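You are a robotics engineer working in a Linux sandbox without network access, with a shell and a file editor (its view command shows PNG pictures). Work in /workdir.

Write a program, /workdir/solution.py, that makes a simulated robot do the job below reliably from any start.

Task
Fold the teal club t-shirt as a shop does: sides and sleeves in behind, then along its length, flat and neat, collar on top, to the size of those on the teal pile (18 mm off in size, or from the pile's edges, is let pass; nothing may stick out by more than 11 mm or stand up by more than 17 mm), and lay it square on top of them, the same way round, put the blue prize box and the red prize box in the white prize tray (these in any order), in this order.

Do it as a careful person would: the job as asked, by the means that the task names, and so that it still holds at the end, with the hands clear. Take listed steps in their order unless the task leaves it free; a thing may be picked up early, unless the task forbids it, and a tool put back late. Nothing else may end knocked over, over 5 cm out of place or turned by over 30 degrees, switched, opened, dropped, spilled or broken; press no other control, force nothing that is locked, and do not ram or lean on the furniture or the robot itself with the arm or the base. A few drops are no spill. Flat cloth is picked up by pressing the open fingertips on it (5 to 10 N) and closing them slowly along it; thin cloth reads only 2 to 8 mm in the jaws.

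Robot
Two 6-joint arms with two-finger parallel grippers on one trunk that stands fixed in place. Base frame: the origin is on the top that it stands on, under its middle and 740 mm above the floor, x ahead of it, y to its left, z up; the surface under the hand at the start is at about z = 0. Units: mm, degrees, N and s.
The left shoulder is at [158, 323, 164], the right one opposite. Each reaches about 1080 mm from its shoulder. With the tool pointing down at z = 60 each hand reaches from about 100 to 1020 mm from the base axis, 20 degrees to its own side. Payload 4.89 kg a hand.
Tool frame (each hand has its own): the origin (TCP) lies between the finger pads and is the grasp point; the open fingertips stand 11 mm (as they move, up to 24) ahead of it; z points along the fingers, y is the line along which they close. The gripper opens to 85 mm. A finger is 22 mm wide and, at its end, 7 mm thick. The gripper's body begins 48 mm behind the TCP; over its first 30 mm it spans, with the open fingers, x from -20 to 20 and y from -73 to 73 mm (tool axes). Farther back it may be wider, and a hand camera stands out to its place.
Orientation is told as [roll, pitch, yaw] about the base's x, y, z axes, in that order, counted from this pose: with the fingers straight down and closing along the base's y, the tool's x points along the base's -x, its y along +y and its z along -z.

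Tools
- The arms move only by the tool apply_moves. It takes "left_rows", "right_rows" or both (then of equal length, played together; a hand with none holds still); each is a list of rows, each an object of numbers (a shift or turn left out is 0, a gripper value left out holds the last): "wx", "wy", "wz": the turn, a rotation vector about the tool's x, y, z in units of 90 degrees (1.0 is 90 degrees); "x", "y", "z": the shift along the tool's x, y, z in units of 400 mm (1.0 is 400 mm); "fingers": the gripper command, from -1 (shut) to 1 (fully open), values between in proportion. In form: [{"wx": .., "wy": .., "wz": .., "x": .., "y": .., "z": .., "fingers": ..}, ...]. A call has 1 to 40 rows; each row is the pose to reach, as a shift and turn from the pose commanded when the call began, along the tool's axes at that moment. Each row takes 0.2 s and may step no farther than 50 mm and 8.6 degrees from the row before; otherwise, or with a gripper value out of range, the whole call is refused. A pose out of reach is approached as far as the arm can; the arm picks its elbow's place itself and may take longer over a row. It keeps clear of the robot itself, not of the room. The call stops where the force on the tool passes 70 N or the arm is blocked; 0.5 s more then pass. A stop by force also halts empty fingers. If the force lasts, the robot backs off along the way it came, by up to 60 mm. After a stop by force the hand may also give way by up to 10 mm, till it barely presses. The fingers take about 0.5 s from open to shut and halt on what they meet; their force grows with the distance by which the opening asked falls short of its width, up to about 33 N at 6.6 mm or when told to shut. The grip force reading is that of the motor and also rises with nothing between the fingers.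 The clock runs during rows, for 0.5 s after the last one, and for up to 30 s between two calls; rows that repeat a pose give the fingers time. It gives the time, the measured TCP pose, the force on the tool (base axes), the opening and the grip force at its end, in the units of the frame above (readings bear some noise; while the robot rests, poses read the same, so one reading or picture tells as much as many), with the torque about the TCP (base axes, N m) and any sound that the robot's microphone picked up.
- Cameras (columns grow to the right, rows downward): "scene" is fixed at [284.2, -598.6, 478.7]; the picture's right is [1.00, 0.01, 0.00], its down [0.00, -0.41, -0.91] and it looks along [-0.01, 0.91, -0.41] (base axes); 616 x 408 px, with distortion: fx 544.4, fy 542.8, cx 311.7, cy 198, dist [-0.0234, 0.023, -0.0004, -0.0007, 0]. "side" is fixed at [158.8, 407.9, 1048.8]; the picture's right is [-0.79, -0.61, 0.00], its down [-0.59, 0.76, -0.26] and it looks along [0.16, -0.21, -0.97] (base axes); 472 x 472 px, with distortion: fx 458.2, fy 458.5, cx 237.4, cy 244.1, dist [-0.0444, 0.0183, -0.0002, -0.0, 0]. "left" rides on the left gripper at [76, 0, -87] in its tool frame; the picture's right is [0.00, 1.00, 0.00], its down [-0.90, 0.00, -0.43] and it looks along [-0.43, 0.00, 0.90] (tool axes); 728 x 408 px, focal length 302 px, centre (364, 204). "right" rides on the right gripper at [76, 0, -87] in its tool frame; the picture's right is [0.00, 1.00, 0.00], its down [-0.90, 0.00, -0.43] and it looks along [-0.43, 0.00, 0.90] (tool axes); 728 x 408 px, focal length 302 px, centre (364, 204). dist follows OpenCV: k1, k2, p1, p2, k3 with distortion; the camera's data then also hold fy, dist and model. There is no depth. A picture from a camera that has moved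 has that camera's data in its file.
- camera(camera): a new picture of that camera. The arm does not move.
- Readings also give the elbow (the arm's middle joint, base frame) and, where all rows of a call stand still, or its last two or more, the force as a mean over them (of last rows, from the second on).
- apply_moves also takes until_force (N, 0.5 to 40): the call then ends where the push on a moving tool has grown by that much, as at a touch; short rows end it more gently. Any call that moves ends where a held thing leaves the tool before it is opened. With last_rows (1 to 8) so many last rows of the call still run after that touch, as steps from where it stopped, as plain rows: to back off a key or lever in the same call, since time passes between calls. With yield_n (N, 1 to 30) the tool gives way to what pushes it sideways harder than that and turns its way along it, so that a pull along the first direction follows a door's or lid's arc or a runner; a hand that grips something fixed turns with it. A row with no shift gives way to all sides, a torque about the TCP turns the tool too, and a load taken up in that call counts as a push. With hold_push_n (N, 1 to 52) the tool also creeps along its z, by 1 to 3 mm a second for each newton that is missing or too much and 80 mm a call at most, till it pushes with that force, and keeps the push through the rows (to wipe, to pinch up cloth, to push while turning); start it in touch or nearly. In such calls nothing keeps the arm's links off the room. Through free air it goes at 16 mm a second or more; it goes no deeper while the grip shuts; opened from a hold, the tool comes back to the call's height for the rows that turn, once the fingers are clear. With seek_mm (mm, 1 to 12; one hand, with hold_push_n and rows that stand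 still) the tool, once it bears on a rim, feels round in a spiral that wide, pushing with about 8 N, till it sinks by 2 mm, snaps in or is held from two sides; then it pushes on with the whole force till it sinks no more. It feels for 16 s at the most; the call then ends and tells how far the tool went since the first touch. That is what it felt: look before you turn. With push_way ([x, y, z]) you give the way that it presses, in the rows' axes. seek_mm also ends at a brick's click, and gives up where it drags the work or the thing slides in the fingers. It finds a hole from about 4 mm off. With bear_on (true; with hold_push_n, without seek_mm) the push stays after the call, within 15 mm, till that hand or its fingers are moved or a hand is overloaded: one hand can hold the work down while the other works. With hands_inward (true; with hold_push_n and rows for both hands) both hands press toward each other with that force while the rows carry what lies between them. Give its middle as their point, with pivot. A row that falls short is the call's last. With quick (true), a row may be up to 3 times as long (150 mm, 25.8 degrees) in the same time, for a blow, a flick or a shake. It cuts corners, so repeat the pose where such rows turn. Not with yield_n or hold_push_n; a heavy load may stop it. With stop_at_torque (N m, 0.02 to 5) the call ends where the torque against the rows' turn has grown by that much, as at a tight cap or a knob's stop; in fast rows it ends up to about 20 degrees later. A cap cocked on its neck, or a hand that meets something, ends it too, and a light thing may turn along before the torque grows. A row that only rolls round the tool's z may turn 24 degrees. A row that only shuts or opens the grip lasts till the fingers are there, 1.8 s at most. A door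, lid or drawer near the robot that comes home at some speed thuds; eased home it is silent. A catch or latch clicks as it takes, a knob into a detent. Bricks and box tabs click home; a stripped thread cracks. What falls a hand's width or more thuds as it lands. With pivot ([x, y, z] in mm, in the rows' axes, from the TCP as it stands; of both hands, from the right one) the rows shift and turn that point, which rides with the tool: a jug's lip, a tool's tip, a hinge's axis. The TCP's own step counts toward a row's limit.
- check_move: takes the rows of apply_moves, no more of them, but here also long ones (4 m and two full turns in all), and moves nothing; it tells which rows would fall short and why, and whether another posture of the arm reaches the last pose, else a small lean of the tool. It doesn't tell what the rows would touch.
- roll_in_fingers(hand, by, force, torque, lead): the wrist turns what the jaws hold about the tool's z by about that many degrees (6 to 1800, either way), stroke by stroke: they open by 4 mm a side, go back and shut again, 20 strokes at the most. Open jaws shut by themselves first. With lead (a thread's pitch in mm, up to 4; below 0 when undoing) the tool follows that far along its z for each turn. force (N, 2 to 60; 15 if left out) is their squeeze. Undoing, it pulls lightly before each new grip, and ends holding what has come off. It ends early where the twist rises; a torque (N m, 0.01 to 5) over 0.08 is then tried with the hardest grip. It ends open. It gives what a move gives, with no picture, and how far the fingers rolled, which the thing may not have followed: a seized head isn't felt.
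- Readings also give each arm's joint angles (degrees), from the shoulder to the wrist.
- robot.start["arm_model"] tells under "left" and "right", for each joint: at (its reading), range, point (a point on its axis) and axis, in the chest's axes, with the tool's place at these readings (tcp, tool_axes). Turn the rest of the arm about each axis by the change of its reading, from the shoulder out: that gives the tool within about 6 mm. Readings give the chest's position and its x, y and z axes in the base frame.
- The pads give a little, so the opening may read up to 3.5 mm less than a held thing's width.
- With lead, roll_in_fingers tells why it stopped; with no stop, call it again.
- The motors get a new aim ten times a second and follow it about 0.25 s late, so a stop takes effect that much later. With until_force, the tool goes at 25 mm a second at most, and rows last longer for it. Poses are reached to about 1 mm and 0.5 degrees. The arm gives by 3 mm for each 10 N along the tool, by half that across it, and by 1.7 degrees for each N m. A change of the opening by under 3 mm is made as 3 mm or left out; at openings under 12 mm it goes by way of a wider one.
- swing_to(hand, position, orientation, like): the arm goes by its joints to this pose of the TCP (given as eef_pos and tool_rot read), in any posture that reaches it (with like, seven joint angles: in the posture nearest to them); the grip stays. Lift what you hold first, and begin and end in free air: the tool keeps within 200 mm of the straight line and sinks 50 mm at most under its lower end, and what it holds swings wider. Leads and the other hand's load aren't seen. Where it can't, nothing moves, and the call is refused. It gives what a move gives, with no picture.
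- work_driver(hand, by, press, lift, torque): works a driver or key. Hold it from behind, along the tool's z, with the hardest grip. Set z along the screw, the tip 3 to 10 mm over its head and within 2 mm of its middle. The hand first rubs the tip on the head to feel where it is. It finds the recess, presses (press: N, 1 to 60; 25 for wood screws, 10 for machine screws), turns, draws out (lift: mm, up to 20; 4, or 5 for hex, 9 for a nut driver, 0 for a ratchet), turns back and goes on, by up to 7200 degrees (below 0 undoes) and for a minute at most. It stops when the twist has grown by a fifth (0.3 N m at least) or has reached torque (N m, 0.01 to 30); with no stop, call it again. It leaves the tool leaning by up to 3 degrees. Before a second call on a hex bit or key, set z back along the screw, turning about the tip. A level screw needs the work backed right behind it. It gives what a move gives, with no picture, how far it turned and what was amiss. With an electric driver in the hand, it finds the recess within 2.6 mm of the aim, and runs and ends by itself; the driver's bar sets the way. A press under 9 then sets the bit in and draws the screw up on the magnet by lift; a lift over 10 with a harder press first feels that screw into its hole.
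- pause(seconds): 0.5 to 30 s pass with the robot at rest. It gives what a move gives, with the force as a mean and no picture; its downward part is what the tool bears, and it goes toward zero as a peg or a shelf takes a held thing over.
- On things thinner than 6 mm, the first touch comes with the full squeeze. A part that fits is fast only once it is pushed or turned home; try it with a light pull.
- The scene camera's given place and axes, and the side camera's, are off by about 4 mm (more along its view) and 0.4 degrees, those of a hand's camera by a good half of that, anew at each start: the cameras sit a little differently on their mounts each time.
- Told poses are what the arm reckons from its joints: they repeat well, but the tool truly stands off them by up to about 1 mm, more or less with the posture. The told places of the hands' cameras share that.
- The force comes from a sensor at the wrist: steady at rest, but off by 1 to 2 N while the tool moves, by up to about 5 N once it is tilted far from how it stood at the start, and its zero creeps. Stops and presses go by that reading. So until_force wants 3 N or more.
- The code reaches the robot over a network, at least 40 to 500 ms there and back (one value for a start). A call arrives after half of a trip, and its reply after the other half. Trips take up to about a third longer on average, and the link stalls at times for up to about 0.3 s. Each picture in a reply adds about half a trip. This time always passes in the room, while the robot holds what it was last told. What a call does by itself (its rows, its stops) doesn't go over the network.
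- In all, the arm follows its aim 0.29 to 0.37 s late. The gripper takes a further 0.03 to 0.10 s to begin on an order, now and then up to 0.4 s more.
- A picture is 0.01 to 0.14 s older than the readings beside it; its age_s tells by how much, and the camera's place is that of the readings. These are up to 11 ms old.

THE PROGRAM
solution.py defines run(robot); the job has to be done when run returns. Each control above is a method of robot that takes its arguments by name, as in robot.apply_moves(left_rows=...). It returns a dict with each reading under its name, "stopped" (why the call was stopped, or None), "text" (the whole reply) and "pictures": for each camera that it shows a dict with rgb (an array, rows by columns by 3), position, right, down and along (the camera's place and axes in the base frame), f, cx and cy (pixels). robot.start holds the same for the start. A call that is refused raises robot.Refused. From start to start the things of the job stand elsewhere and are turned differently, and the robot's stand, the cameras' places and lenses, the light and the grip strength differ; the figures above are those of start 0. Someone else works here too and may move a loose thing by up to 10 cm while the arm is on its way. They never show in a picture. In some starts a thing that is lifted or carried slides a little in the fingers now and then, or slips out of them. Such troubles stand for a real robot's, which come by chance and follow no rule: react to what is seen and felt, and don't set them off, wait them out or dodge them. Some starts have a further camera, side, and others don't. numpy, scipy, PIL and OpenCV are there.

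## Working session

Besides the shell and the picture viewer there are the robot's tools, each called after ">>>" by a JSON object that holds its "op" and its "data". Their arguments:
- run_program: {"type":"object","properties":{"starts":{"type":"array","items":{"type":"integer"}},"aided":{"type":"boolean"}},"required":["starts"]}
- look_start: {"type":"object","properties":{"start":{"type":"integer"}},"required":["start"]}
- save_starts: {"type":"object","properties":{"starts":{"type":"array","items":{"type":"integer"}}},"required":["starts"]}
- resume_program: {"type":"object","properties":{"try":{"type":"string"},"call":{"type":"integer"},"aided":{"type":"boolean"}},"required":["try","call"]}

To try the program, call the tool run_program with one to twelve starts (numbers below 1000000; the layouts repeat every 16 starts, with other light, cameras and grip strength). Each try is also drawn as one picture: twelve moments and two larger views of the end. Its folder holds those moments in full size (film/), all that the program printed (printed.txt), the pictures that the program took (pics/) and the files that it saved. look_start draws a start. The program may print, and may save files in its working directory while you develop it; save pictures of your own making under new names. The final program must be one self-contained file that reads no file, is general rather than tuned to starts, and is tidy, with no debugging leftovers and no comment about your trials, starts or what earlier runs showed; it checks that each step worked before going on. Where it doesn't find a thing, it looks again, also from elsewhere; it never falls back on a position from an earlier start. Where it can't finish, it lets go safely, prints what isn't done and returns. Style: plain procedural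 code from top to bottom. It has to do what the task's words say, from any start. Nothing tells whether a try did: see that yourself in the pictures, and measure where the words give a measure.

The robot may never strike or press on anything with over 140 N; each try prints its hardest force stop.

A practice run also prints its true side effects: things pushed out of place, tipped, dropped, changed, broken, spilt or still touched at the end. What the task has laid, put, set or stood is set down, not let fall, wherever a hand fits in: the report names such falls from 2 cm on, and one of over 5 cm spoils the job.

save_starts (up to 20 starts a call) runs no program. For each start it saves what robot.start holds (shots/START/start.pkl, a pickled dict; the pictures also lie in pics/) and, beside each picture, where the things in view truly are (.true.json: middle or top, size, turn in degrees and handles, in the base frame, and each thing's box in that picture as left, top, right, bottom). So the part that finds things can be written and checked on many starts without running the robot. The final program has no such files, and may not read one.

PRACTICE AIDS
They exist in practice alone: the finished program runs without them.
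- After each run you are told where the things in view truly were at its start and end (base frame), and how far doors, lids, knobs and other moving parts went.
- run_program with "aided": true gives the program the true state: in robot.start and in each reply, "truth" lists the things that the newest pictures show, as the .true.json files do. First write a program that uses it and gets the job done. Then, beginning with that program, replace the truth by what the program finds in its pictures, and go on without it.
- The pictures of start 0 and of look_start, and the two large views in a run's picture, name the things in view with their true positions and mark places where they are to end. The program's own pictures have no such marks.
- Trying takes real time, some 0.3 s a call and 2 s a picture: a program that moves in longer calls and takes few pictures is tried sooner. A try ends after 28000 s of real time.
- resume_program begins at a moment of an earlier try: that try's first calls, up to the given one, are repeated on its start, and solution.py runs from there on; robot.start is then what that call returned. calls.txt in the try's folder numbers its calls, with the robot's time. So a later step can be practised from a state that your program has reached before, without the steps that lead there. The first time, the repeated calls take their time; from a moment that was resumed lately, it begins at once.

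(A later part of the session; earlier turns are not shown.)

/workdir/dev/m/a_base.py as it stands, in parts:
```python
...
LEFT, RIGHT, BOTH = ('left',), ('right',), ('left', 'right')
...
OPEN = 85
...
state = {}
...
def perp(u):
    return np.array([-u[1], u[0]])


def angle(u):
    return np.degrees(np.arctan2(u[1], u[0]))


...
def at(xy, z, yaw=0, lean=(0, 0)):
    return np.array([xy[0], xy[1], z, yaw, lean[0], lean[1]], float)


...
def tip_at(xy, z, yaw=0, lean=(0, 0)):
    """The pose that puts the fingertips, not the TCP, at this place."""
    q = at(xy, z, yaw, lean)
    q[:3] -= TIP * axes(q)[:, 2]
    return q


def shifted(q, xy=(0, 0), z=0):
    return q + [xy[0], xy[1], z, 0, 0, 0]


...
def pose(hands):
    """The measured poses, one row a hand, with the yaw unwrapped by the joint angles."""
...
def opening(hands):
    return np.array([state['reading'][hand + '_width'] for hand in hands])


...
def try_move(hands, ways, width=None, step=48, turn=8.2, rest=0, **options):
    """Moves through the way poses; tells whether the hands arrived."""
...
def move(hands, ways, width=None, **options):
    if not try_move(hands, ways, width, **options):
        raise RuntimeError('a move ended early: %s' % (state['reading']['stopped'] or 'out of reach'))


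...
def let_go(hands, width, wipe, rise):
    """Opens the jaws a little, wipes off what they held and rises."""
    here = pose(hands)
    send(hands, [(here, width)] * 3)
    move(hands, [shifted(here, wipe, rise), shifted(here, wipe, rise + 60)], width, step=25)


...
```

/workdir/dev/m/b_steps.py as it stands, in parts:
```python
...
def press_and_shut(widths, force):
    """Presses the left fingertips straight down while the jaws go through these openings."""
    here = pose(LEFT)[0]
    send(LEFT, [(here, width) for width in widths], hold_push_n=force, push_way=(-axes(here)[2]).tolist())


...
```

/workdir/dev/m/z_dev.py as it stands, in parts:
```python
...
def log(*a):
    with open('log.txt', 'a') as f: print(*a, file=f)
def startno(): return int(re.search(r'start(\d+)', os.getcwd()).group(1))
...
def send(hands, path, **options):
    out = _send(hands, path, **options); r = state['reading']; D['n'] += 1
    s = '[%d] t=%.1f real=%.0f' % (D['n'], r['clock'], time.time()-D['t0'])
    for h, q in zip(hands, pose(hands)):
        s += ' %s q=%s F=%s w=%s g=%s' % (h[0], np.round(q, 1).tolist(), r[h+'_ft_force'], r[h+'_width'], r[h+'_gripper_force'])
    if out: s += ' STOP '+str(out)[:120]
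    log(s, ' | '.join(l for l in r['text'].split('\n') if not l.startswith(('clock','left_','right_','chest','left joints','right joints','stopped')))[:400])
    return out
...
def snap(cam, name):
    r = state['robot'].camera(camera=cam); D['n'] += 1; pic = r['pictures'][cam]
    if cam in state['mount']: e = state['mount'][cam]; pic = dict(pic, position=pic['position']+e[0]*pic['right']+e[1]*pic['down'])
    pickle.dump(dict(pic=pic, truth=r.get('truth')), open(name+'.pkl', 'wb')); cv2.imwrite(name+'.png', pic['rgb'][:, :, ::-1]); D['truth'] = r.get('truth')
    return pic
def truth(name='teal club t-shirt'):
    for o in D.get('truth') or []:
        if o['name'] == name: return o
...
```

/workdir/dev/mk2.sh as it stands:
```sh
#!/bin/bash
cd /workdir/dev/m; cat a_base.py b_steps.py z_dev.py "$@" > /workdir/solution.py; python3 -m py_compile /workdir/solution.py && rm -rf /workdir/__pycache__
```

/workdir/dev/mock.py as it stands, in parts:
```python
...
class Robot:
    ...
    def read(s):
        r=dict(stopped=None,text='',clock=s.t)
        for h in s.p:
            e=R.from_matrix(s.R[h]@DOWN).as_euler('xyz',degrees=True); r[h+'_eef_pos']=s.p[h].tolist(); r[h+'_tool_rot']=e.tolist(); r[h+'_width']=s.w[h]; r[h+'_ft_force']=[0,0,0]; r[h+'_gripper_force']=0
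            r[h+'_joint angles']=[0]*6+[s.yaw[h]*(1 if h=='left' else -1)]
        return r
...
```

View /workdir/v/t.png

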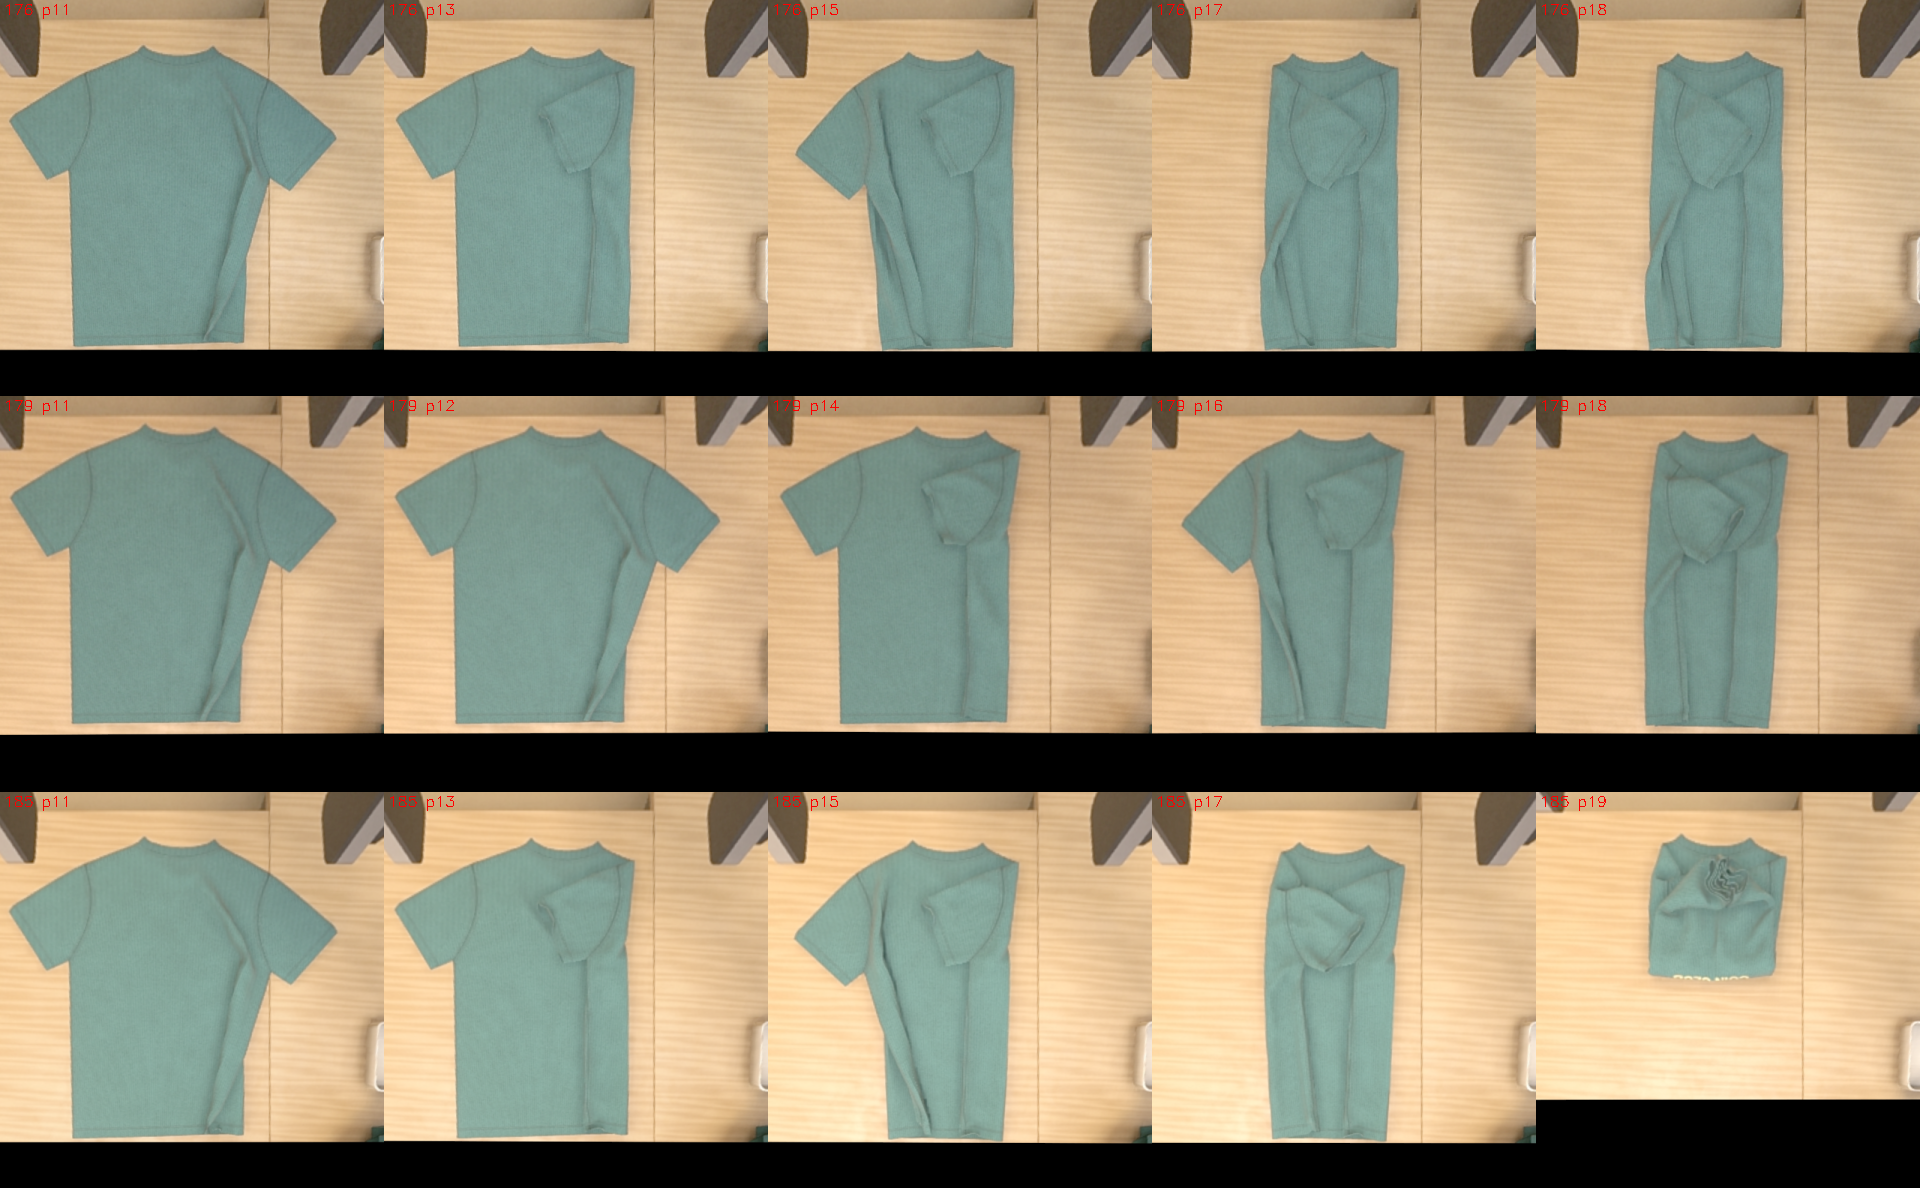

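```bash
cd /workdir; cat > dev/holds.py <<'E'
#!/usr/bin/env python3
import sys,glob,re
for r in sys.argv[1:]:
  for d in sorted(glob.glob('/workdir/runs/%s*'%r)):
    L=open(d+'/log.txt').read().split('\n'); out=[]
    for i,l in enumerate(L):
        if l.startswith('PINCH') and ' True ' in l:
            q=eval(re.search(r'q=(\[.*?\])',L[i-1]).group(1)); nx=L[i+1]; m=re.search(r'w=([\d.]+) g=([\d.]+)',nx); a=re.search(r'\[([\d.]+)\] ([\d.]+)',l)
            sh=next((x for x in L[i:] if x.startswith('SHAPE')),''); P={int(k):(int(u),int(v)) for k,u,v in re.findall(r'(\d+):(-?\d+)/(-?\d+)',sh)}
            side='L' if q[1]>640 else 'R'; kind='seam' if q[0]<330 else 'cuff'; j=side=='R'
            out.append('%s %s %s %s/%s -> %s/%s %s'%(d.split('/')[-1][:3]+'_'+d[-3:],kind,side,a.group(1),a.group(2),m and m.group(1),m and m.group(2),[abs(P[k][j]) for k in ((15,60,120) if kind=='seam' else (15,60,120,180,240,300,360,420)) if k in P]))
    print('\n'.join(out))
E
python3 dev/holds.py 031 032 033 > v/holds.txt; for k in "seam L" "seam R"; do grep "$k" v/holds.txt | sort -k6,6n; echo; done; grep cuff v/holds.txt | sort -k6,6n | head -14; for d in runs/03[123]_*; do grep -A8 ^STRIP $d/log.txt | grep -E "^\[" | sed -n 2,3p | grep -o "w=[0-9.]* g=[0-9.]*" | xargs echo ${d: -3}; done | paste - - -
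```

```text
033_182 seam L 4.8/3.1 -> 0.0/21.9 []
033_176 seam L 4./2.2 -> 1.5/20.9 [117, 121, 121]
032_170 seam L 3.7/3.9 -> 1.6/27.7 [95, 98, 100]
032_173 seam L 3.9/3.3 -> 1.7/25.1 [118, 118, 121]
033_180 seam L 4.1/4.9 -> 1.9/21.6 [107, 109, 110]
033_181 seam L 2.9/4.3 -> 2.0/42.8 [107, 108, 109]
033_186 seam L 2./42.4 -> 2.0/42.8 [111, 110, 110]
032_165 seam L 3.6/6.1 -> 2.7/4.8 [99, 99, 99]
033_179 seam L 2.9/7.9 -> 2.9/7.1 [111, 111, 113]
032_172 seam L 3.6/12.2 -> 3.1/12.6 [100, 103, 105]
032_175 seam L 3.6/4.5 -> 3.2/2.4 [111, 111, 113]
033_184 seam L 3.6/6.9 -> 3.2/5.4 [104, 106, 109]
033_187 seam L 3.2/13.3 -> 3.2/13.1 [95, 97, 99]
032_168 seam L 4./5.1 -> 3.5/4.5 [101, 106, 108]
032_166 seam L 3.6/4.1 -> 3.6/4.1 [97, 99, 102]
032_169 seam L 3.6/5.3 -> 3.6/5.8 [97, 99, 100]
032_167 seam L 4.3/9.1 -> 3.7/7.4 [97, 101, 105]
033_185 seam L 3.7/9.5 -> 3.7/8.5 [90, 93, 96]
032_171 seam L 4.3/6.4 -> 4.1/5.3 [97, 100, 102]
033_177 seam L 4.4/6.7 -> 4.1/6.8 [99, 101, 104]
033_178 seam L 4.1/9.4 -> 4.1/9.2 [98, 100, 102]
033_183 seam L 4.4/5.7 -> 4.1/3.6 [98, 100, 113]
032_164 seam L 4.4/7.0 -> 4.4/6.5 [98, 101, 103]
032_174 seam L 4.5/6.6 -> 4.5/6.0 [97, 100, 103]

033_186 seam R 1.5/2.0 -> 0.0/34.4 [175, 176, 177]
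033_181 seam R 3.2/5.1 -> 1.6/42.3 [109, 111, 115]
033_177 seam R 2./34.0 -> 2.0/34.4 [97, 99, 115]
033_187 seam R 3.2/5.9 -> 2.0/40.5 [106, 105, 110]
032_166 seam R 3.6/2.4 -> 2.1/19.4 [111, 110, 113]
033_182 seam R 4./3.5 -> 2.1/26.6 [99, 104, 108]
033_185 seam R 2.1/41.9 -> 2.1/42.0 [102, 103, 103]
032_174 seam R 3.3/5.2 -> 2.7/5.6 [98, 99, 101]
032_168 seam R 3.2/4.6 -> 2.8/3.8 [88, 89, 94]
032_175 seam R 2.8/5.2 -> 2.8/5.7 [88, 88, 102]
032_169 seam R 2.9/22.8 -> 2.9/22.4 [99, 101, 106]
032_172 seam R 2.9/15.5 -> 2.9/13.9 [97, 97, 100]
033_176 seam R 2.9/2.7 -> 2.9/3.1 [102, 105, 108]
033_179 seam R 2.9/5.0 -> 2.9/4.9 [98, 99, 102]
032_165 seam R 3.6/5.2 -> 3.1/3.7 [98, 97, 116]
032_167 seam R 3.1/10.2 -> 3.1/9.2 [91, 88, 110]
032_170 seam R 3.2/5.2 -> 3.2/5.0 [101, 98, 109]
033_184 seam R 3.2/21.3 -> 3.2/20.6 [91, 94, 110]
032_171 seam R 4.1/11.4 -> 3.5/10.3 [96, 99, 107]
033_180 seam R 3.5/21.7 -> 3.5/21.8 [100, 99, 106]
032_164 seam R 3.6/6.6 -> 3.6/6.3 [90, 90, 109]
032_173 seam R 3.9/5.0 -> 3.6/3.6 [100, 100, 114]
033_186 seam R 3.6/10.8 -> 3.6/10.8 [101, 101, 105]
033_178 seam R 4.1/7.5 -> 4.1/7.0 [98, 98, 100]
033_183 seam R 4.4/7.5 -> 4.1/6.8 [92, 95, 110]

032_170 cuff L 3.9/3.8 -> 2.1/27.3 [96, 98, 100, 98, 98, 100, 99, 100]
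033_178 cuff R 2.9/11.3 -> 2.3/9.6 [97, 98, 99, 99, 99, 99, 101, 108]
033_177 cuff R 4.1/5.0 -> 2.4/34.8 [96, 99, 102, 103, 101, 103, 109, 115]
033_187 cuff R 3.2/8.9 -> 2.4/6.5 [103, 103, 104, 104, 103, 104, 108, 111]
032_173 cuff L 4.8/3.0 -> 2.5/24.8 [96, 101, 97, 101, 99, 100, 102, 98]
032_166 cuff R 4.4/20.4 -> 2.7/19.9 [112, 111, 108, 104, 101, 99, 100, 99]
033_183 cuff L 3.2/8.2 -> 2.7/6.2 [102, 103, 105, 104, 101, 101, 101, 102]
033_183 cuff R 3.6/6.0 -> 2.7/3.8 [90, 95, 98, 98, 97, 98, 106, 111]
032_168 cuff L 3.5/6.3 -> 2.8/5.2 [101, 108, 109, 108, 107, 106, 104, 100]
032_170 cuff R 3.7/4.6 -> 2.8/3.4 [101, 99, 97, 97, 99, 102, 107, 111]
033_184 cuff L 4.4/20.3 -> 2.8/20.6 [104, 107, 107, 106, 104, 102, 101, 98]
033_185 cuff L 3.7/41.6 -> 2.8/41.5 [89, 93, 98, 105, 108, 110, 109, 103]
032_171 cuff R 3.2/6.2 -> 2.9/3.9 [96, 99, 101, 100, 100, 98, 103, 107]
032_172 cuff L 3.6/11.6 -> 2.9/9.5 [101, 105, 106, 107, 108, 108, 110, 106]
150	164 w=7.5 g=19.5 w=7.5 g=18.9	165 w=8.0 g=19.9 w=7.6 g=19.9
166 w=7.1 g=13.2 w=6.3 g=11.3	167 w=8.7 g=36.1 w=8.4 g=35.9	168 w=8.0 g=18.1 w=7.5 g=18.1
169 w=7.3 g=18.1 w=7.3 g=17.8	170 w=7.6 g=16.3 w=7.1 g=16.0	171 w=8.1 g=12.7 w=8.1 g=13.0
172 w=6.5 g=17.4 w=6.0 g=17.3	173 w=6.4 g=3.7 w=4.5 g=24.3	174 w=7.5 g=25.4 w=7.5 g=25.4
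175 w=8.0 g=17.1 w=7.6 g=16.5	176 w=0.0 g=14.6 w=85.1 g=0.0	177 w=7.1 g=17.6 w=6.8 g=17.2
178 w=7.2 g=26.0 w=7.2 g=25.9	179 w=7.3 g=15.5 w=6.8 g=14.0	180 w=3.5 g=21.2 w=3.2 g=21.8
181 w=6.8 g=21.8 w=6.4 g=21.7	182	183 w=8.3 g=18.4 w=8.3 g=18.1
184 w=7.2 g=18.6 w=7.2 g=18.2	185 w=7.1 g=20.5 w=7.1 g=20.1	186 w=6.4 g=31.3 w=6.4 g=30.6
187 w=8.0 g=37.3 w=8.0 g=36.8		
```

```bash
cd /workdir; cat > dev/m/x5.py <<'E'
def run(robot):
    state.update(robot=robot, reading=robot.start, mount={hand: np.zeros(2) for hand in BOTH})
    k = startno() % 4
    move(LEFT, [at((400, 640), 490, 0, (-8, 0))], OPEN); snap('left', 'a'); T = truth()
    c = np.array(T['own_corners'][1][:2]); h = np.array(T['own_corners'][0][:2]); way = -perp(c - h) / np.linalg.norm(c - h)
    wg = lambda tag: log('WG', k, tag, opening(LEFT)[0], state['reading']['left_gripper_force'], round(pose(LEFT)[0][2], 1))
    for i in range(3):
        q = tip_at(c + (14 + 95 * i) * way - 13 * perp(way), 7, angle(way))
        move(LEFT, [shifted(q, z=50), q], 24)
        press_and_shut([24] * 5 + [17, 12, 0, 0], 8); wg('pinch')
        here = pose(LEFT)[0]
        if k == 0:
            send(LEFT, [(here, 0)] * 3); wg('again')
            send(LEFT, [(shifted(here, z=4), 0)] * 3); wg('lift4')
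            send(LEFT, [(shifted(here, z=4), 1)] * 2); wg('w1')
            send(LEFT, [(shifted(here, z=4), 0)] * 2); wg('w0')
        elif k == 1:
            press_and_shut([8, 0, 0], 8); wg('8-0')
        elif k == 2:
            press_and_shut([13, 0, 0], 5); wg('13-0')
        else:
            send(LEFT, [(shifted(here, z=3), 0), (shifted(here, z=3), 6), (shifted(here, z=3), 0), (shifted(here, z=3), 0)]); wg('up 6-0')
        try_move(LEFT, [shifted(here, -5 * perp(way), 15), shifted(here, -20 * perp(way), 32)], step=15); wg('lifted')
        try_move(LEFT, [shifted(here, 6 * perp(way), 8)], step=25)
        let_go(LEFT, 24, (0, 0), 15)
E
bash dev/mk2.sh x5.py
```

```text
(no output)
```

>>> {"op": "run_program", "data": {"starts": [176,177,178,179,180,181,182,183,184,185,186,187], "aided": true}}

```text
start 176: the program ran to its end; ended at 69 s after 32 calls; force stops 0; side effects: none; picture: runs/034_start176/film.png
truly, at the start (base frame, mm): teal club t-shirt middle [449.0, 625.0, 2.0], its own corners (two of the hem, then the upper outer ends) [[189.0, 443.0, 2.0], [189.0, 807.0, 3.0], [576.0, 900.0, 3.0], [576.0, 350.0, 3.0]], the middle of its top edge [673.0, 625.0, 2.0], 100% lying open; blue prize box middle [432.0, 4.0, 20.0], turned -105.0 degrees; prize tray top [310.0, 220.0, 4.0], turned -90.0 degrees; red prize box middle [351.0, 26.0, 20.0], turned -105.0 degrees; prize board middle [391.0, 15.0, 4.0], turned -105.0 degrees; white prize tray middle [310.0, 220.0, 18.0], turned -90.0 degrees
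truly, at the end (base frame, mm): teal club t-shirt middle [439.0, 644.0, 3.0], its own corners (two of the hem, then the upper outer ends) [[178.0, 477.0, 3.0], [195.0, 833.0, 2.0], [555.0, 903.0, 1.0], [553.0, 367.0, 3.0]], the middle of its top edge [661.0, 637.0, 2.0], 100% lying open; blue prize box middle [432.0, 4.0, 20.0], turned -105.0 degrees; prize tray top [310.0, 220.0, 4.0], turned -90.0 degrees; red prize box middle [351.0, 26.0, 20.0], turned -105.0 degrees; prize board middle [391.0, 15.0, 4.0], turned -105.0 degrees; white prize tray middle [310.0, 220.0, 18.0], turned -90.0 degrees

start 177: the program ran to its end; ended at 50 s after 23 calls; force stops 0; side effects: none; picture: runs/034_start177/film.png
truly, at the start (base frame, mm): teal club t-shirt middle [430.0, 640.0, 2.0], its own corners (two of the hem, then the upper outer ends) [[167.0, 462.0, 2.0], [173.0, 826.0, 3.0], [561.0, 912.0, 3.0], [553.0, 363.0, 3.0]], the middle of its top edge [654.0, 636.0, 2.0], 100% lying open; blue prize box middle [359.0, 18.0, 20.0], turned 87.0 degrees; prize tray top [315.0, 223.0, 4.0], turned -94.0 degrees; red prize box middle [443.0, 13.0, 20.0], turned 87.0 degrees; prize board middle [401.0, 16.0, 4.0], turned 87.0 degrees; white prize tray middle [315.0, 223.0, 18.0], turned -94.0 degrees
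truly, at the end (base frame, mm): teal club t-shirt middle [420.0, 655.0, 3.0], its own corners (two of the hem, then the upper outer ends) [[156.0, 494.0, 4.0], [185.0, 851.0, 2.0], [540.0, 912.0, 2.0], [529.0, 377.0, 4.0]], the middle of its top edge [643.0, 645.0, 2.0], 100% lying open; blue prize box middle [359.0, 18.0, 20.0], turned 87.0 degrees; prize tray top [315.0, 223.0, 4.0], turned -94.0 degrees; red prize box middle [443.0, 13.0, 20.0], turned 87.0 degrees; prize board middle [401.0, 16.0, 4.0], turned 87.0 degrees; white prize tray middle [315.0, 223.0, 18.0], turned -94.0 degrees

start 178: the program ran to its end; ended at 67 s after 23 calls; force stops 0; side effects: none; picture: runs/034_start178/film.png
truly, at the start (base frame, mm): teal club t-shirt middle [473.0, 638.0, 2.0], its own corners (two of the hem, then the upper outer ends) [[214.0, 454.0, 2.0], [212.0, 819.0, 3.0], [598.0, 913.0, 3.0], [601.0, 364.0, 3.0]], the middle of its top edge [697.0, 639.0, 2.0], 100% lying open; blue prize box middle [357.0, 60.0, 20.0], turned -90.0 degrees; prize tray top [315.0, 233.0, 4.0], turned -92.0 degrees; red prize box middle [273.0, 60.0, 20.0], turned -90.0 degrees; prize board middle [315.0, 60.0, 4.0], turned -90.0 degrees; white prize tray middle [315.0, 233.0, 18.0], turned -92.0 degrees
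truly, at the end (base frame, mm): teal club t-shirt middle [462.0, 657.0, 3.0], its own corners (two of the hem, then the upper outer ends) [[201.0, 490.0, 2.0], [220.0, 842.0, 2.0], [580.0, 918.0, 1.0], [576.0, 380.0, 3.0]], the middle of its top edge [684.0, 650.0, 2.0], 100% lying open; blue prize box middle [357.0, 60.0, 20.0], turned -90.0 degrees; prize tray top [315.0, 233.0, 4.0], turned -92.0 degrees; red prize box middle [273.0, 60.0, 20.0], turned -90.0 degrees; prize board middle [315.0, 60.0, 4.0], turned -90.0 degrees; white prize tray middle [315.0, 233.0, 18.0], turned -92.0 degrees

start 179: the program ran to its end; ended at 55 s after 23 calls; force stops 0; side effects: none; picture: runs/034_start179/film.png
truly, at the start (base frame, mm): teal club t-shirt middle [478.0, 647.0, 2.0], its own corners (two of the hem, then the upper outer ends) [[216.0, 467.0, 2.0], [220.0, 832.0, 3.0], [608.0, 920.0, 3.0], [602.0, 371.0, 3.0]], the middle of its top edge [702.0, 645.0, 2.0], 100% lying open; blue prize box middle [381.0, -31.0, 20.0], turned 168.0 degrees; prize tray top [310.0, 220.0, 4.0], turned -90.0 degrees; red prize box middle [398.0, 52.0, 20.0], turned 168.0 degrees; prize board middle [390.0, 11.0, 4.0], turned 168.0 degrees; white prize tray middle [310.0, 220.0, 18.0], turned -90.0 degrees
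truly, at the end (base frame, mm): teal club t-shirt middle [467.0, 664.0, 3.0], its own corners (two of the hem, then the upper outer ends) [[203.0, 499.0, 2.0], [228.0, 854.0, 2.0], [585.0, 921.0, 1.0], [578.0, 386.0, 4.0]], the middle of its top edge [690.0, 655.0, 2.0], 100% lying open; blue prize box middle [381.0, -31.0, 20.0], turned 168.0 degrees; prize tray top [310.0, 220.0, 4.0], turned -90.0 degrees; red prize box middle [398.0, 52.0, 20.0], turned 168.0 degrees; prize board middle [390.0, 11.0, 4.0], turned 168.0 degrees; white prize tray middle [310.0, 220.0, 18.0], turned -90.0 degrees

start 180: the program ran to its end; ended at 63 s after 32 calls; force stops 0; side effects: none; picture: runs/034_start180/film.png
truly, at the start (base frame, mm): teal club t-shirt middle [451.0, 640.0, 2.0], its own corners (two of the hem, then the upper outer ends) [[192.0, 456.0, 2.0], [190.0, 821.0, 2.0], [576.0, 915.0, 3.0], [579.0, 366.0, 3.0]], the middle of its top edge [675.0, 641.0, 2.0], 100% lying open; blue prize box middle [348.0, 14.0, 20.0], turned 117.0 degrees; prize tray top [314.0, 237.0, 4.0], turned -90.0 degrees; red prize box middle [423.0, 51.0, 20.0], turned 117.0 degrees; prize board middle [385.0, 32.0, 4.0], turned 117.0 degrees; white prize tray middle [314.0, 237.0, 18.0], turned -90.0 degrees
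truly, at the end (base frame, mm): teal club t-shirt middle [440.0, 662.0, 3.0], its own corners (two of the hem, then the upper outer ends) [[180.0, 499.0, 12.0], [200.0, 854.0, 2.0], [555.0, 921.0, 1.0], [551.0, 386.0, 5.0]], the middle of its top edge [661.0, 655.0, 2.0], 100% lying open; blue prize box middle [348.0, 14.0, 20.0], turned 117.0 degrees; prize tray top [314.0, 237.0, 4.0], turned -90.0 degrees; red prize box middle [423.0, 51.0, 20.0], turned 117.0 degrees; prize board middle [385.0, 32.0, 4.0], turned 117.0 degrees; white prize tray middle [314.0, 237.0, 18.0], turned -90.0 degrees

start 181: the program ran to its end; ended at 67 s after 23 calls; force stops 0; side effects: none; picture: runs/034_start181/film.png
truly, at the start (base frame, mm): teal club t-shirt middle [412.0, 650.0, 2.0], its own corners (two of the hem, then the upper outer ends) [[144.0, 479.0, 2.0], [161.0, 843.0, 3.0], [551.0, 918.0, 3.0], [526.0, 370.0, 3.0]], the middle of its top edge [636.0, 639.0, 2.0], 100% lying open; blue prize box middle [369.0, 58.0, 20.0], turned 28.0 degrees; prize tray top [309.0, 217.0, 4.0], turned -89.0 degrees; red prize box middle [409.0, -16.0, 20.0], turned 28.0 degrees; prize board middle [389.0, 21.0, 4.0], turned 28.0 degrees; white prize tray middle [309.0, 217.0, 18.0], turned -89.0 degrees; folded club t-shirt middle [86.0, 196.0, 31.0], turned -90.0 degrees
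truly, at the end (base frame, mm): teal club t-shirt middle [399.0, 673.0, 3.0], its own corners (two of the hem, then the upper outer ends) [[133.0, 522.0, -7.0], [178.0, 878.0, 2.0], [525.0, 922.0, 1.0], [496.0, 391.0, 2.0]], the middle of its top edge [621.0, 654.0, 2.0], 99% lying open; blue prize box middle [369.0, 58.0, 20.0], turned 28.0 degrees; prize tray top [309.0, 217.0, 4.0], turned -89.0 degrees; red prize box middle [409.0, -16.0, 20.0], turned 28.0 degrees; prize board middle [389.0, 21.0, 4.0], turned 28.0 degrees; white prize tray middle [309.0, 217.0, 18.0], turned -89.0 degrees; folded club t-shirt middle [86.0, 196.0, 31.0], turned -90.0 degrees

start 182: the program ran to its end; ended at 78 s after 23 calls; force stops 0; side effects: none; picture: runs/034_start182/film.png
truly, at the start (base frame, mm): teal club t-shirt middle [460.0, 657.0, 2.0], its own corners (two of the hem, then the upper outer ends) [[204.0, 470.0, 2.0], [197.0, 834.0, 3.0], [582.0, 934.0, 3.0], [592.0, 385.0, 3.0]], the middle of its top edge [684.0, 661.0, 2.0], 100% lying open; blue prize box middle [418.0, 44.0, 20.0], turned -91.0 degrees; prize tray top [310.0, 220.0, 4.0], turned -90.0 degrees; red prize box middle [334.0, 45.0, 20.0], turned -91.0 degrees; prize board middle [376.0, 44.0, 4.0], turned -91.0 degrees; white prize tray middle [310.0, 220.0, 18.0], turned -90.0 degrees
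truly, at the end (base frame, mm): teal club t-shirt middle [449.0, 680.0, 3.0], its own corners (two of the hem, then the upper outer ends) [[193.0, 513.0, 12.0], [205.0, 867.0, 2.0], [563.0, 939.0, 2.0], [562.0, 405.0, 6.0]], the middle of its top edge [671.0, 674.0, 2.0], 99% lying open; blue prize box middle [418.0, 44.0, 20.0], turned -91.0 degrees; prize tray top [310.0, 220.0, 4.0], turned -90.0 degrees; red prize box middle [334.0, 45.0, 20.0], turned -91.0 degrees; prize board middle [376.0, 44.0, 4.0], turned -91.0 degrees; white prize tray middle [310.0, 220.0, 18.0], turned -90.0 degrees

start 183: the program ran to its end; ended at 48 s after 23 calls; force stops 0; side effects: none; picture: runs/034_start183/film.png
truly, at the start (base frame, mm): teal club t-shirt middle [403.0, 659.0, 2.0], its own corners (two of the hem, then the upper outer ends) [[139.0, 483.0, 2.0], [148.0, 847.0, 3.0], [537.0, 930.0, 3.0], [523.0, 381.0, 3.0]], the middle of its top edge [627.0, 653.0, 2.0], 100% lying open; blue prize box middle [344.0, 56.0, 20.0], turned -62.0 degrees; prize tray top [260.0, 220.0, 4.0], turned -90.0 degrees; red prize box middle [270.0, 16.0, 20.0], turned -62.0 degrees; prize board middle [307.0, 36.0, 4.0], turned -62.0 degrees; white prize tray middle [260.0, 220.0, 18.0], turned -90.0 degrees
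truly, at the end (base frame, mm): teal club t-shirt middle [390.0, 683.0, 3.0], its own corners (two of the hem, then the upper outer ends) [[126.0, 524.0, 4.0], [155.0, 886.0, 2.0], [512.0, 936.0, 2.0], [492.0, 403.0, 3.0]], the middle of its top edge [611.0, 669.0, 2.0], 100% lying open; blue prize box middle [344.0, 56.0, 20.0], turned -62.0 degrees; prize tray top [260.0, 220.0, 4.0], turned -90.0 degrees; red prize box middle [270.0, 16.0, 20.0], turned -62.0 degrees; prize board middle [307.0, 36.0, 4.0], turned -62.0 degrees; white prize tray middle [260.0, 220.0, 18.0], turned -90.0 degrees

start 184: the program ran to its end; ended at 68 s after 32 calls; force stops 0; side effects: none; picture: runs/034_start184/film.png
truly, at the start (base frame, mm): teal club t-shirt middle [439.0, 643.0, 2.0], its own corners (two of the hem, then the upper outer ends) [[175.0, 466.0, 2.0], [184.0, 831.0, 3.0], [572.0, 914.0, 3.0], [560.0, 366.0, 3.0]], the middle of its top edge [663.0, 638.0, 2.0], 100% lying open; blue prize box middle [357.0, 60.0, 20.0], turned -90.0 degrees; prize tray top [310.0, 220.0, 4.0], turned -90.0 degrees; red prize box middle [273.0, 60.0, 20.0], turned -90.0 degrees; prize board middle [315.0, 60.0, 4.0], turned -90.0 degrees; white prize tray middle [310.0, 220.0, 18.0], turned -90.0 degrees
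truly, at the end (base frame, mm): teal club t-shirt middle [428.0, 661.0, 3.0], its own corners (two of the hem, then the upper outer ends) [[163.0, 500.0, 3.0], [196.0, 856.0, 2.0], [541.0, 916.0, 1.0], [537.0, 383.0, 3.0]], the middle of its top edge [650.0, 651.0, 2.0], 100% lying open; blue prize box middle [357.0, 60.0, 20.0], turned -90.0 degrees; prize tray top [310.0, 220.0, 4.0], turned -90.0 degrees; red prize box middle [273.0, 60.0, 20.0], turned -90.0 degrees; prize board middle [315.0, 60.0, 4.0], turned -90.0 degrees; white prize tray middle [310.0, 220.0, 18.0], turned -90.0 degrees

start 185: the program ran to its end; ended at 59 s after 23 calls; force stops 0; side effects: none; picture: runs/034_start185/film.png
truly, at the start (base frame, mm): teal club t-shirt middle [449.0, 625.0, 2.0], its own corners (two of the hem, then the upper outer ends) [[189.0, 443.0, 2.0], [189.0, 807.0, 3.0], [576.0, 900.0, 3.0], [576.0, 350.0, 3.0]], the middle of its top edge [673.0, 625.0, 2.0], 100% lying open; blue prize box middle [357.0, 60.0, 20.0], turned -90.0 degrees; prize tray top [316.0, 228.0, 4.0], turned -93.0 degrees; red prize box middle [273.0, 60.0, 20.0], turned -90.0 degrees; prize board middle [315.0, 60.0, 4.0], turned -90.0 degrees; white prize tray middle [316.0, 228.0, 18.0], turned -93.0 degrees
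truly, at the end (base frame, mm): teal club t-shirt middle [434.0, 649.0, 3.0], its own corners (two of the hem, then the upper outer ends) [[175.0, 484.0, 4.0], [199.0, 840.0, 2.0], [543.0, 906.0, 2.0], [546.0, 373.0, 3.0]], the middle of its top edge [657.0, 642.0, 2.0], 100% lying open; blue prize box middle [357.0, 60.0, 20.0], turned -90.0 degrees; prize tray top [316.0, 228.0, 4.0], turned -93.0 degrees; red prize box middle [273.0, 60.0, 20.0], turned -90.0 degrees; prize board middle [315.0, 60.0, 4.0], turned -90.0 degrees; white prize tray middle [316.0, 228.0, 18.0], turned -93.0 degrees

start 186: the program ran to its end; ended at 63 s after 23 calls; force stops 0; side effects: none; picture: runs/034_start186/film.png
truly, at the start (base frame, mm): teal club t-shirt middle [459.0, 654.0, 2.0], its own corners (two of the hem, then the upper outer ends) [[196.0, 476.0, 2.0], [203.0, 841.0, 3.0], [591.0, 926.0, 3.0], [581.0, 377.0, 3.0]], the middle of its top edge [683.0, 650.0, 2.0], 100% lying open; blue prize box middle [354.0, 38.0, 20.0], turned 52.0 degrees; prize tray top [305.0, 227.0, 4.0], turned -90.0 degrees; red prize box middle [420.0, -14.0, 20.0], turned 52.0 degrees; white prize tray middle [305.0, 227.0, 18.0], turned -90.0 degrees
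truly, at the end (base frame, mm): teal club t-shirt middle [448.0, 673.0, 3.0], its own corners (two of the hem, then the upper outer ends) [[185.0, 512.0, 7.0], [212.0, 870.0, 2.0], [566.0, 931.0, 1.0], [556.0, 394.0, 3.0]], the middle of its top edge [670.0, 662.0, 2.0], 100% lying open; blue prize box middle [354.0, 38.0, 20.0], turned 52.0 degrees; prize tray top [305.0, 227.0, 4.0], turned -90.0 degrees; red prize box middle [420.0, -14.0, 20.0], turned 52.0 degrees

start 187: the program ran to its end; ended at 50 s after 23 calls; force stops 0; side effects: none; picture: runs/034_start187/film.png
truly, at the start (base frame, mm): teal club t-shirt middle [447.0, 657.0, 2.0], its own corners (two of the hem, then the upper outer ends) [[180.0, 485.0, 2.0], [195.0, 850.0, 3.0], [585.0, 926.0, 3.0], [562.0, 377.0, 3.0]], the middle of its top edge [671.0, 647.0, 2.0], 100% lying open; blue prize box middle [371.0, -27.0, 20.0], turned 170.0 degrees; prize tray top [310.0, 220.0, 4.0], turned -90.0 degrees; red prize box middle [386.0, 56.0, 20.0], turned 170.0 degrees; prize board middle [378.0, 15.0, 4.0], turned 170.0 degrees; white prize tray middle [310.0, 220.0, 18.0], turned -90.0 degrees; folded club t-shirt middle [85.0, 198.0, 31.0], turned -86.0 degrees
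truly, at the end (base frame, mm): teal club t-shirt middle [437.0, 677.0, 3.0], its own corners (two of the hem, then the upper outer ends) [[167.0, 522.0, 3.0], [210.0, 877.0, 2.0], [566.0, 934.0, 1.0], [538.0, 395.0, 3.0]], the middle of its top edge [658.0, 660.0, 2.0], 100% lying open; blue prize box middle [371.0, -27.0, 20.0], turned 170.0 degrees; prize tray top [310.0, 220.0, 4.0], turned -90.0 degrees; red prize box middle [386.0, 56.0, 20.0], turned 170.0 degrees; prize board middle [378.0, 15.0, 4.0], turned 170.0 degrees; white prize tray middle [310.0, 220.0, 18.0], turned -90.0 degrees; folded club t-shirt middle [85.0, 198.0, 31.0], turned -86.0 degrees
```

```bash
cd /workdir; for d in runs/034_*; do grep ^WG $d/log.txt | awk '{ if ($3=="pinch") printf "\n%s k%s: ", "'${d: -3}'", $2; $1="";$2=""; printf "%s |", $0}'; done | sort -k2,2 -s
```

```text
176 k0:   pinch 4.8 6.0 26.0 |  again 4.8 5.8 26.0 |  lift4 4.8 6.6 27.2 |  w1 4.8 5.3 29.2 |  w0 4.8 5.4 30.3 |  lifted 4.0 3.8 57.7 |
176 k0:   pinch 5.3 4.3 26.2 |  again 5.3 4.2 26.2 |  lift4 2.0 20.5 27.6 |  w1 2.0 20.8 30.6 |  w0 2.0 20.6 29.6 |  lifted 2.0 20.9 58.3 |
176 k0:   pinch 4.4 3.3 26.3 |  again 4.4 3.5 26.3 |  lift4 4.4 3.1 26.9 |  w1 4.4 3.0 29.7 |  w0 4.4 3.7 30.8 |  lifted 4.4 2.6 58.2 |
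180 k0:   pinch 4.1 21.8 26.5 |  again 4.1 22.1 26.5 |  lift4 4.1 22.0 27.3 |  w1 4.1 21.5 30.0 |  w0 4.1 21.2 30.5 |  lifted 4.1 22.1 58.5 |
180 k0:   pinch 2.4 10.3 26.4 |  again 2.4 10.1 26.4 |  lift4 2.4 10.3 27.6 |  w1 2.4 10.1 30.8 |  w0 2.4 10.4 29.6 |  lifted 2.4 10.4 58.3 |
180 k0:   pinch 4.3 3.4 26.6 |  again 4.3 3.0 26.6 |  lift4 1.9 22.2 27.4 |  w1 1.9 21.4 30.4 |  w0 1.9 22.3 30.4 |  lifted 1.9 22.3 58.7 |
184 k0:   pinch 3.2 3.5 26.4 |  again 3.2 3.3 26.4 |  lift4 3.2 3.0 28.3 |  w1 3.2 2.6 30.4 |  w0 3.2 3.4 30.4 |  lifted 2.8 3.0 57.7 |
184 k0:   pinch 2.8 4.4 26.3 |  again 2.8 3.7 26.3 |  lift4 2.4 4.1 27.0 |  w1 2.4 3.5 30.0 |  w0 2.4 4.5 29.9 |  lifted 2.4 4.0 58.2 |
184 k0:   pinch 2.4 9.1 26.2 |  again 2.4 9.2 26.2 |  lift4 2.4 9.7 27.1 |  w1 2.4 9.1 30.0 |  w0 2.4 9.3 30.2 |  lifted 2.4 8.8 58.1 |
177 k1:   pinch 4.8 9.1 26.6 |  8-0 3.7 29.6 26.5 |  lifted 3.7 28.9 55.4 |
177 k1:   pinch 2.0 35.1 26.2 |  8-0 2.7 6.0 26.2 |  lifted 2.4 5.2 55.7 |
177 k1:   pinch 2.0 34.3 26.5 |  8-0 2.0 34.9 26.4 |  lifted 2.0 34.5 55.6 |
181 k1:   pinch 3.6 12.8 26.5 |  8-0 2.9 42.7 26.4 |  lifted 2.3 43.2 54.2 |
181 k1:   pinch 3.2 9.2 26.3 |  8-0 2.9 26.4 26.3 |  lifted 2.9 26.2 54.8 |
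181 k1:   pinch 3.2 7.6 26.6 |  8-0 2.3 43.3 26.5 |  lifted 2.0 42.6 54.9 |
185 k1:   pinch 3.2 11.5 26.4 |  8-0 2.3 21.3 26.4 |  lifted 2.3 21.0 54.8 |
185 k1:   pinch 3.2 8.1 26.5 |  8-0 2.1 41.9 26.4 |  lifted 2.1 41.4 55.0 |
185 k1:   pinch 2.1 7.8 26.2 |  8-0 2.1 24.0 26.2 |  lifted 2.1 23.7 55.6 |
178 k2:   pinch 3.2 11.0 26.4 |  13-0 4.1 5.3 26.6 |  lifted 3.5 4.3 56.7 |
178 k2:   pinch 3.2 4.3 26.1 |  13-0 1.7 41.3 26.3 |  lifted 1.7 41.2 56.5 |
178 k2:   pinch 3.2 8.5 26.3 |  13-0 4.1 5.6 26.3 |  lifted 4.1 5.1 55.3 |
182 k2:   pinch 4.4 8.5 26.3 |  13-0 5.1 5.2 26.3 |  lifted 5.1 5.6 56.2 |
182 k2:   pinch 4.8 3.3 26.3 |  13-0 2.5 8.1 26.3 |  lifted 2.5 7.9 56.8 |
182 k2:   pinch 4.0 4.1 26.3 |  13-0 2.5 7.9 26.3 |  lifted 2.5 7.9 55.7 |
186 k2:   pinch 4.8 9.0 26.9 |  13-0 3.6 42.1 26.9 |  lifted 3.2 42.2 56.5 |
186 k2:   pinch 2.4 8.0 26.8 |  13-0 2.8 5.8 26.9 |  lifted 2.4 5.3 56.1 |
186 k2:   pinch 2.4 5.5 26.8 |  13-0 2.0 42.6 26.9 |  lifted 2.0 43.3 57.0 |
179 k3:   pinch 3.1 6.7 26.6 |  up 6-0 2.3 36.3 27.0 |  lifted 2.3 36.9 58.2 |
179 k3:   pinch 2.9 5.2 26.4 |  up 6-0 2.1 37.2 26.9 |  lifted 2.1 36.7 58.1 |
179 k3:   pinch 1.6 36.3 26.4 |  up 6-0 2.1 36.6 26.8 |  lifted 2.1 37.1 57.5 |
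183 k3:   pinch 3.6 32.7 26.3 |  up 6-0 3.6 32.4 27.2 |  lifted 3.6 33.0 57.6 |
183 k3:   pinch 3.6 7.9 26.1 |  up 6-0 2.7 32.5 26.4 |  lifted 2.4 32.8 56.9 |
183 k3:   pinch 3.2 5.1 26.2 |  up 6-0 2.4 33.4 27.6 |  lifted 2.4 33.2 56.9 |
187 k3:   pinch 3.2 13.4 26.2 |  up 6-0 2.8 40.0 26.8 |  lifted 2.8 40.5 57.1 |
187 k3:   pinch 2.0 40.9 26.0 |  up 6-0 2.0 40.8 26.4 |  lifted 2.0 40.6 56.9 |
187 k3:   pinch 2.4 8.2 26.0 |  up 6-0 2.0 33.2 26.5 |  lifted 2.0 33.4 57.1 |
```

```bash
cd /workdir; cat > dev/held.py <<'E'
#!/usr/bin/env python3
import sys,glob,re
exec(open('/workdir/dev/lib.py').read())
rows=[]
for d in sys.argv[1:]:
    fs=sorted(glob.glob('/workdir/runs/%s/p*lambda>.pkl'%d))[:4]; ims=[]
    for f in fs[0::2]:
        p=pickle.load(open(f,'rb'))['pic']; ims.append((255*(p['rgb'][:,:,::-1]/255.)**0.6).astype('u1'))
    rows.append(np.hstack(ims))
cv2.imwrite('/workdir/v/t.png',np.vstack(rows))
E
python3 dev/held.py 033_start176 033_start179 033_start183
```

```text
(no output)
```

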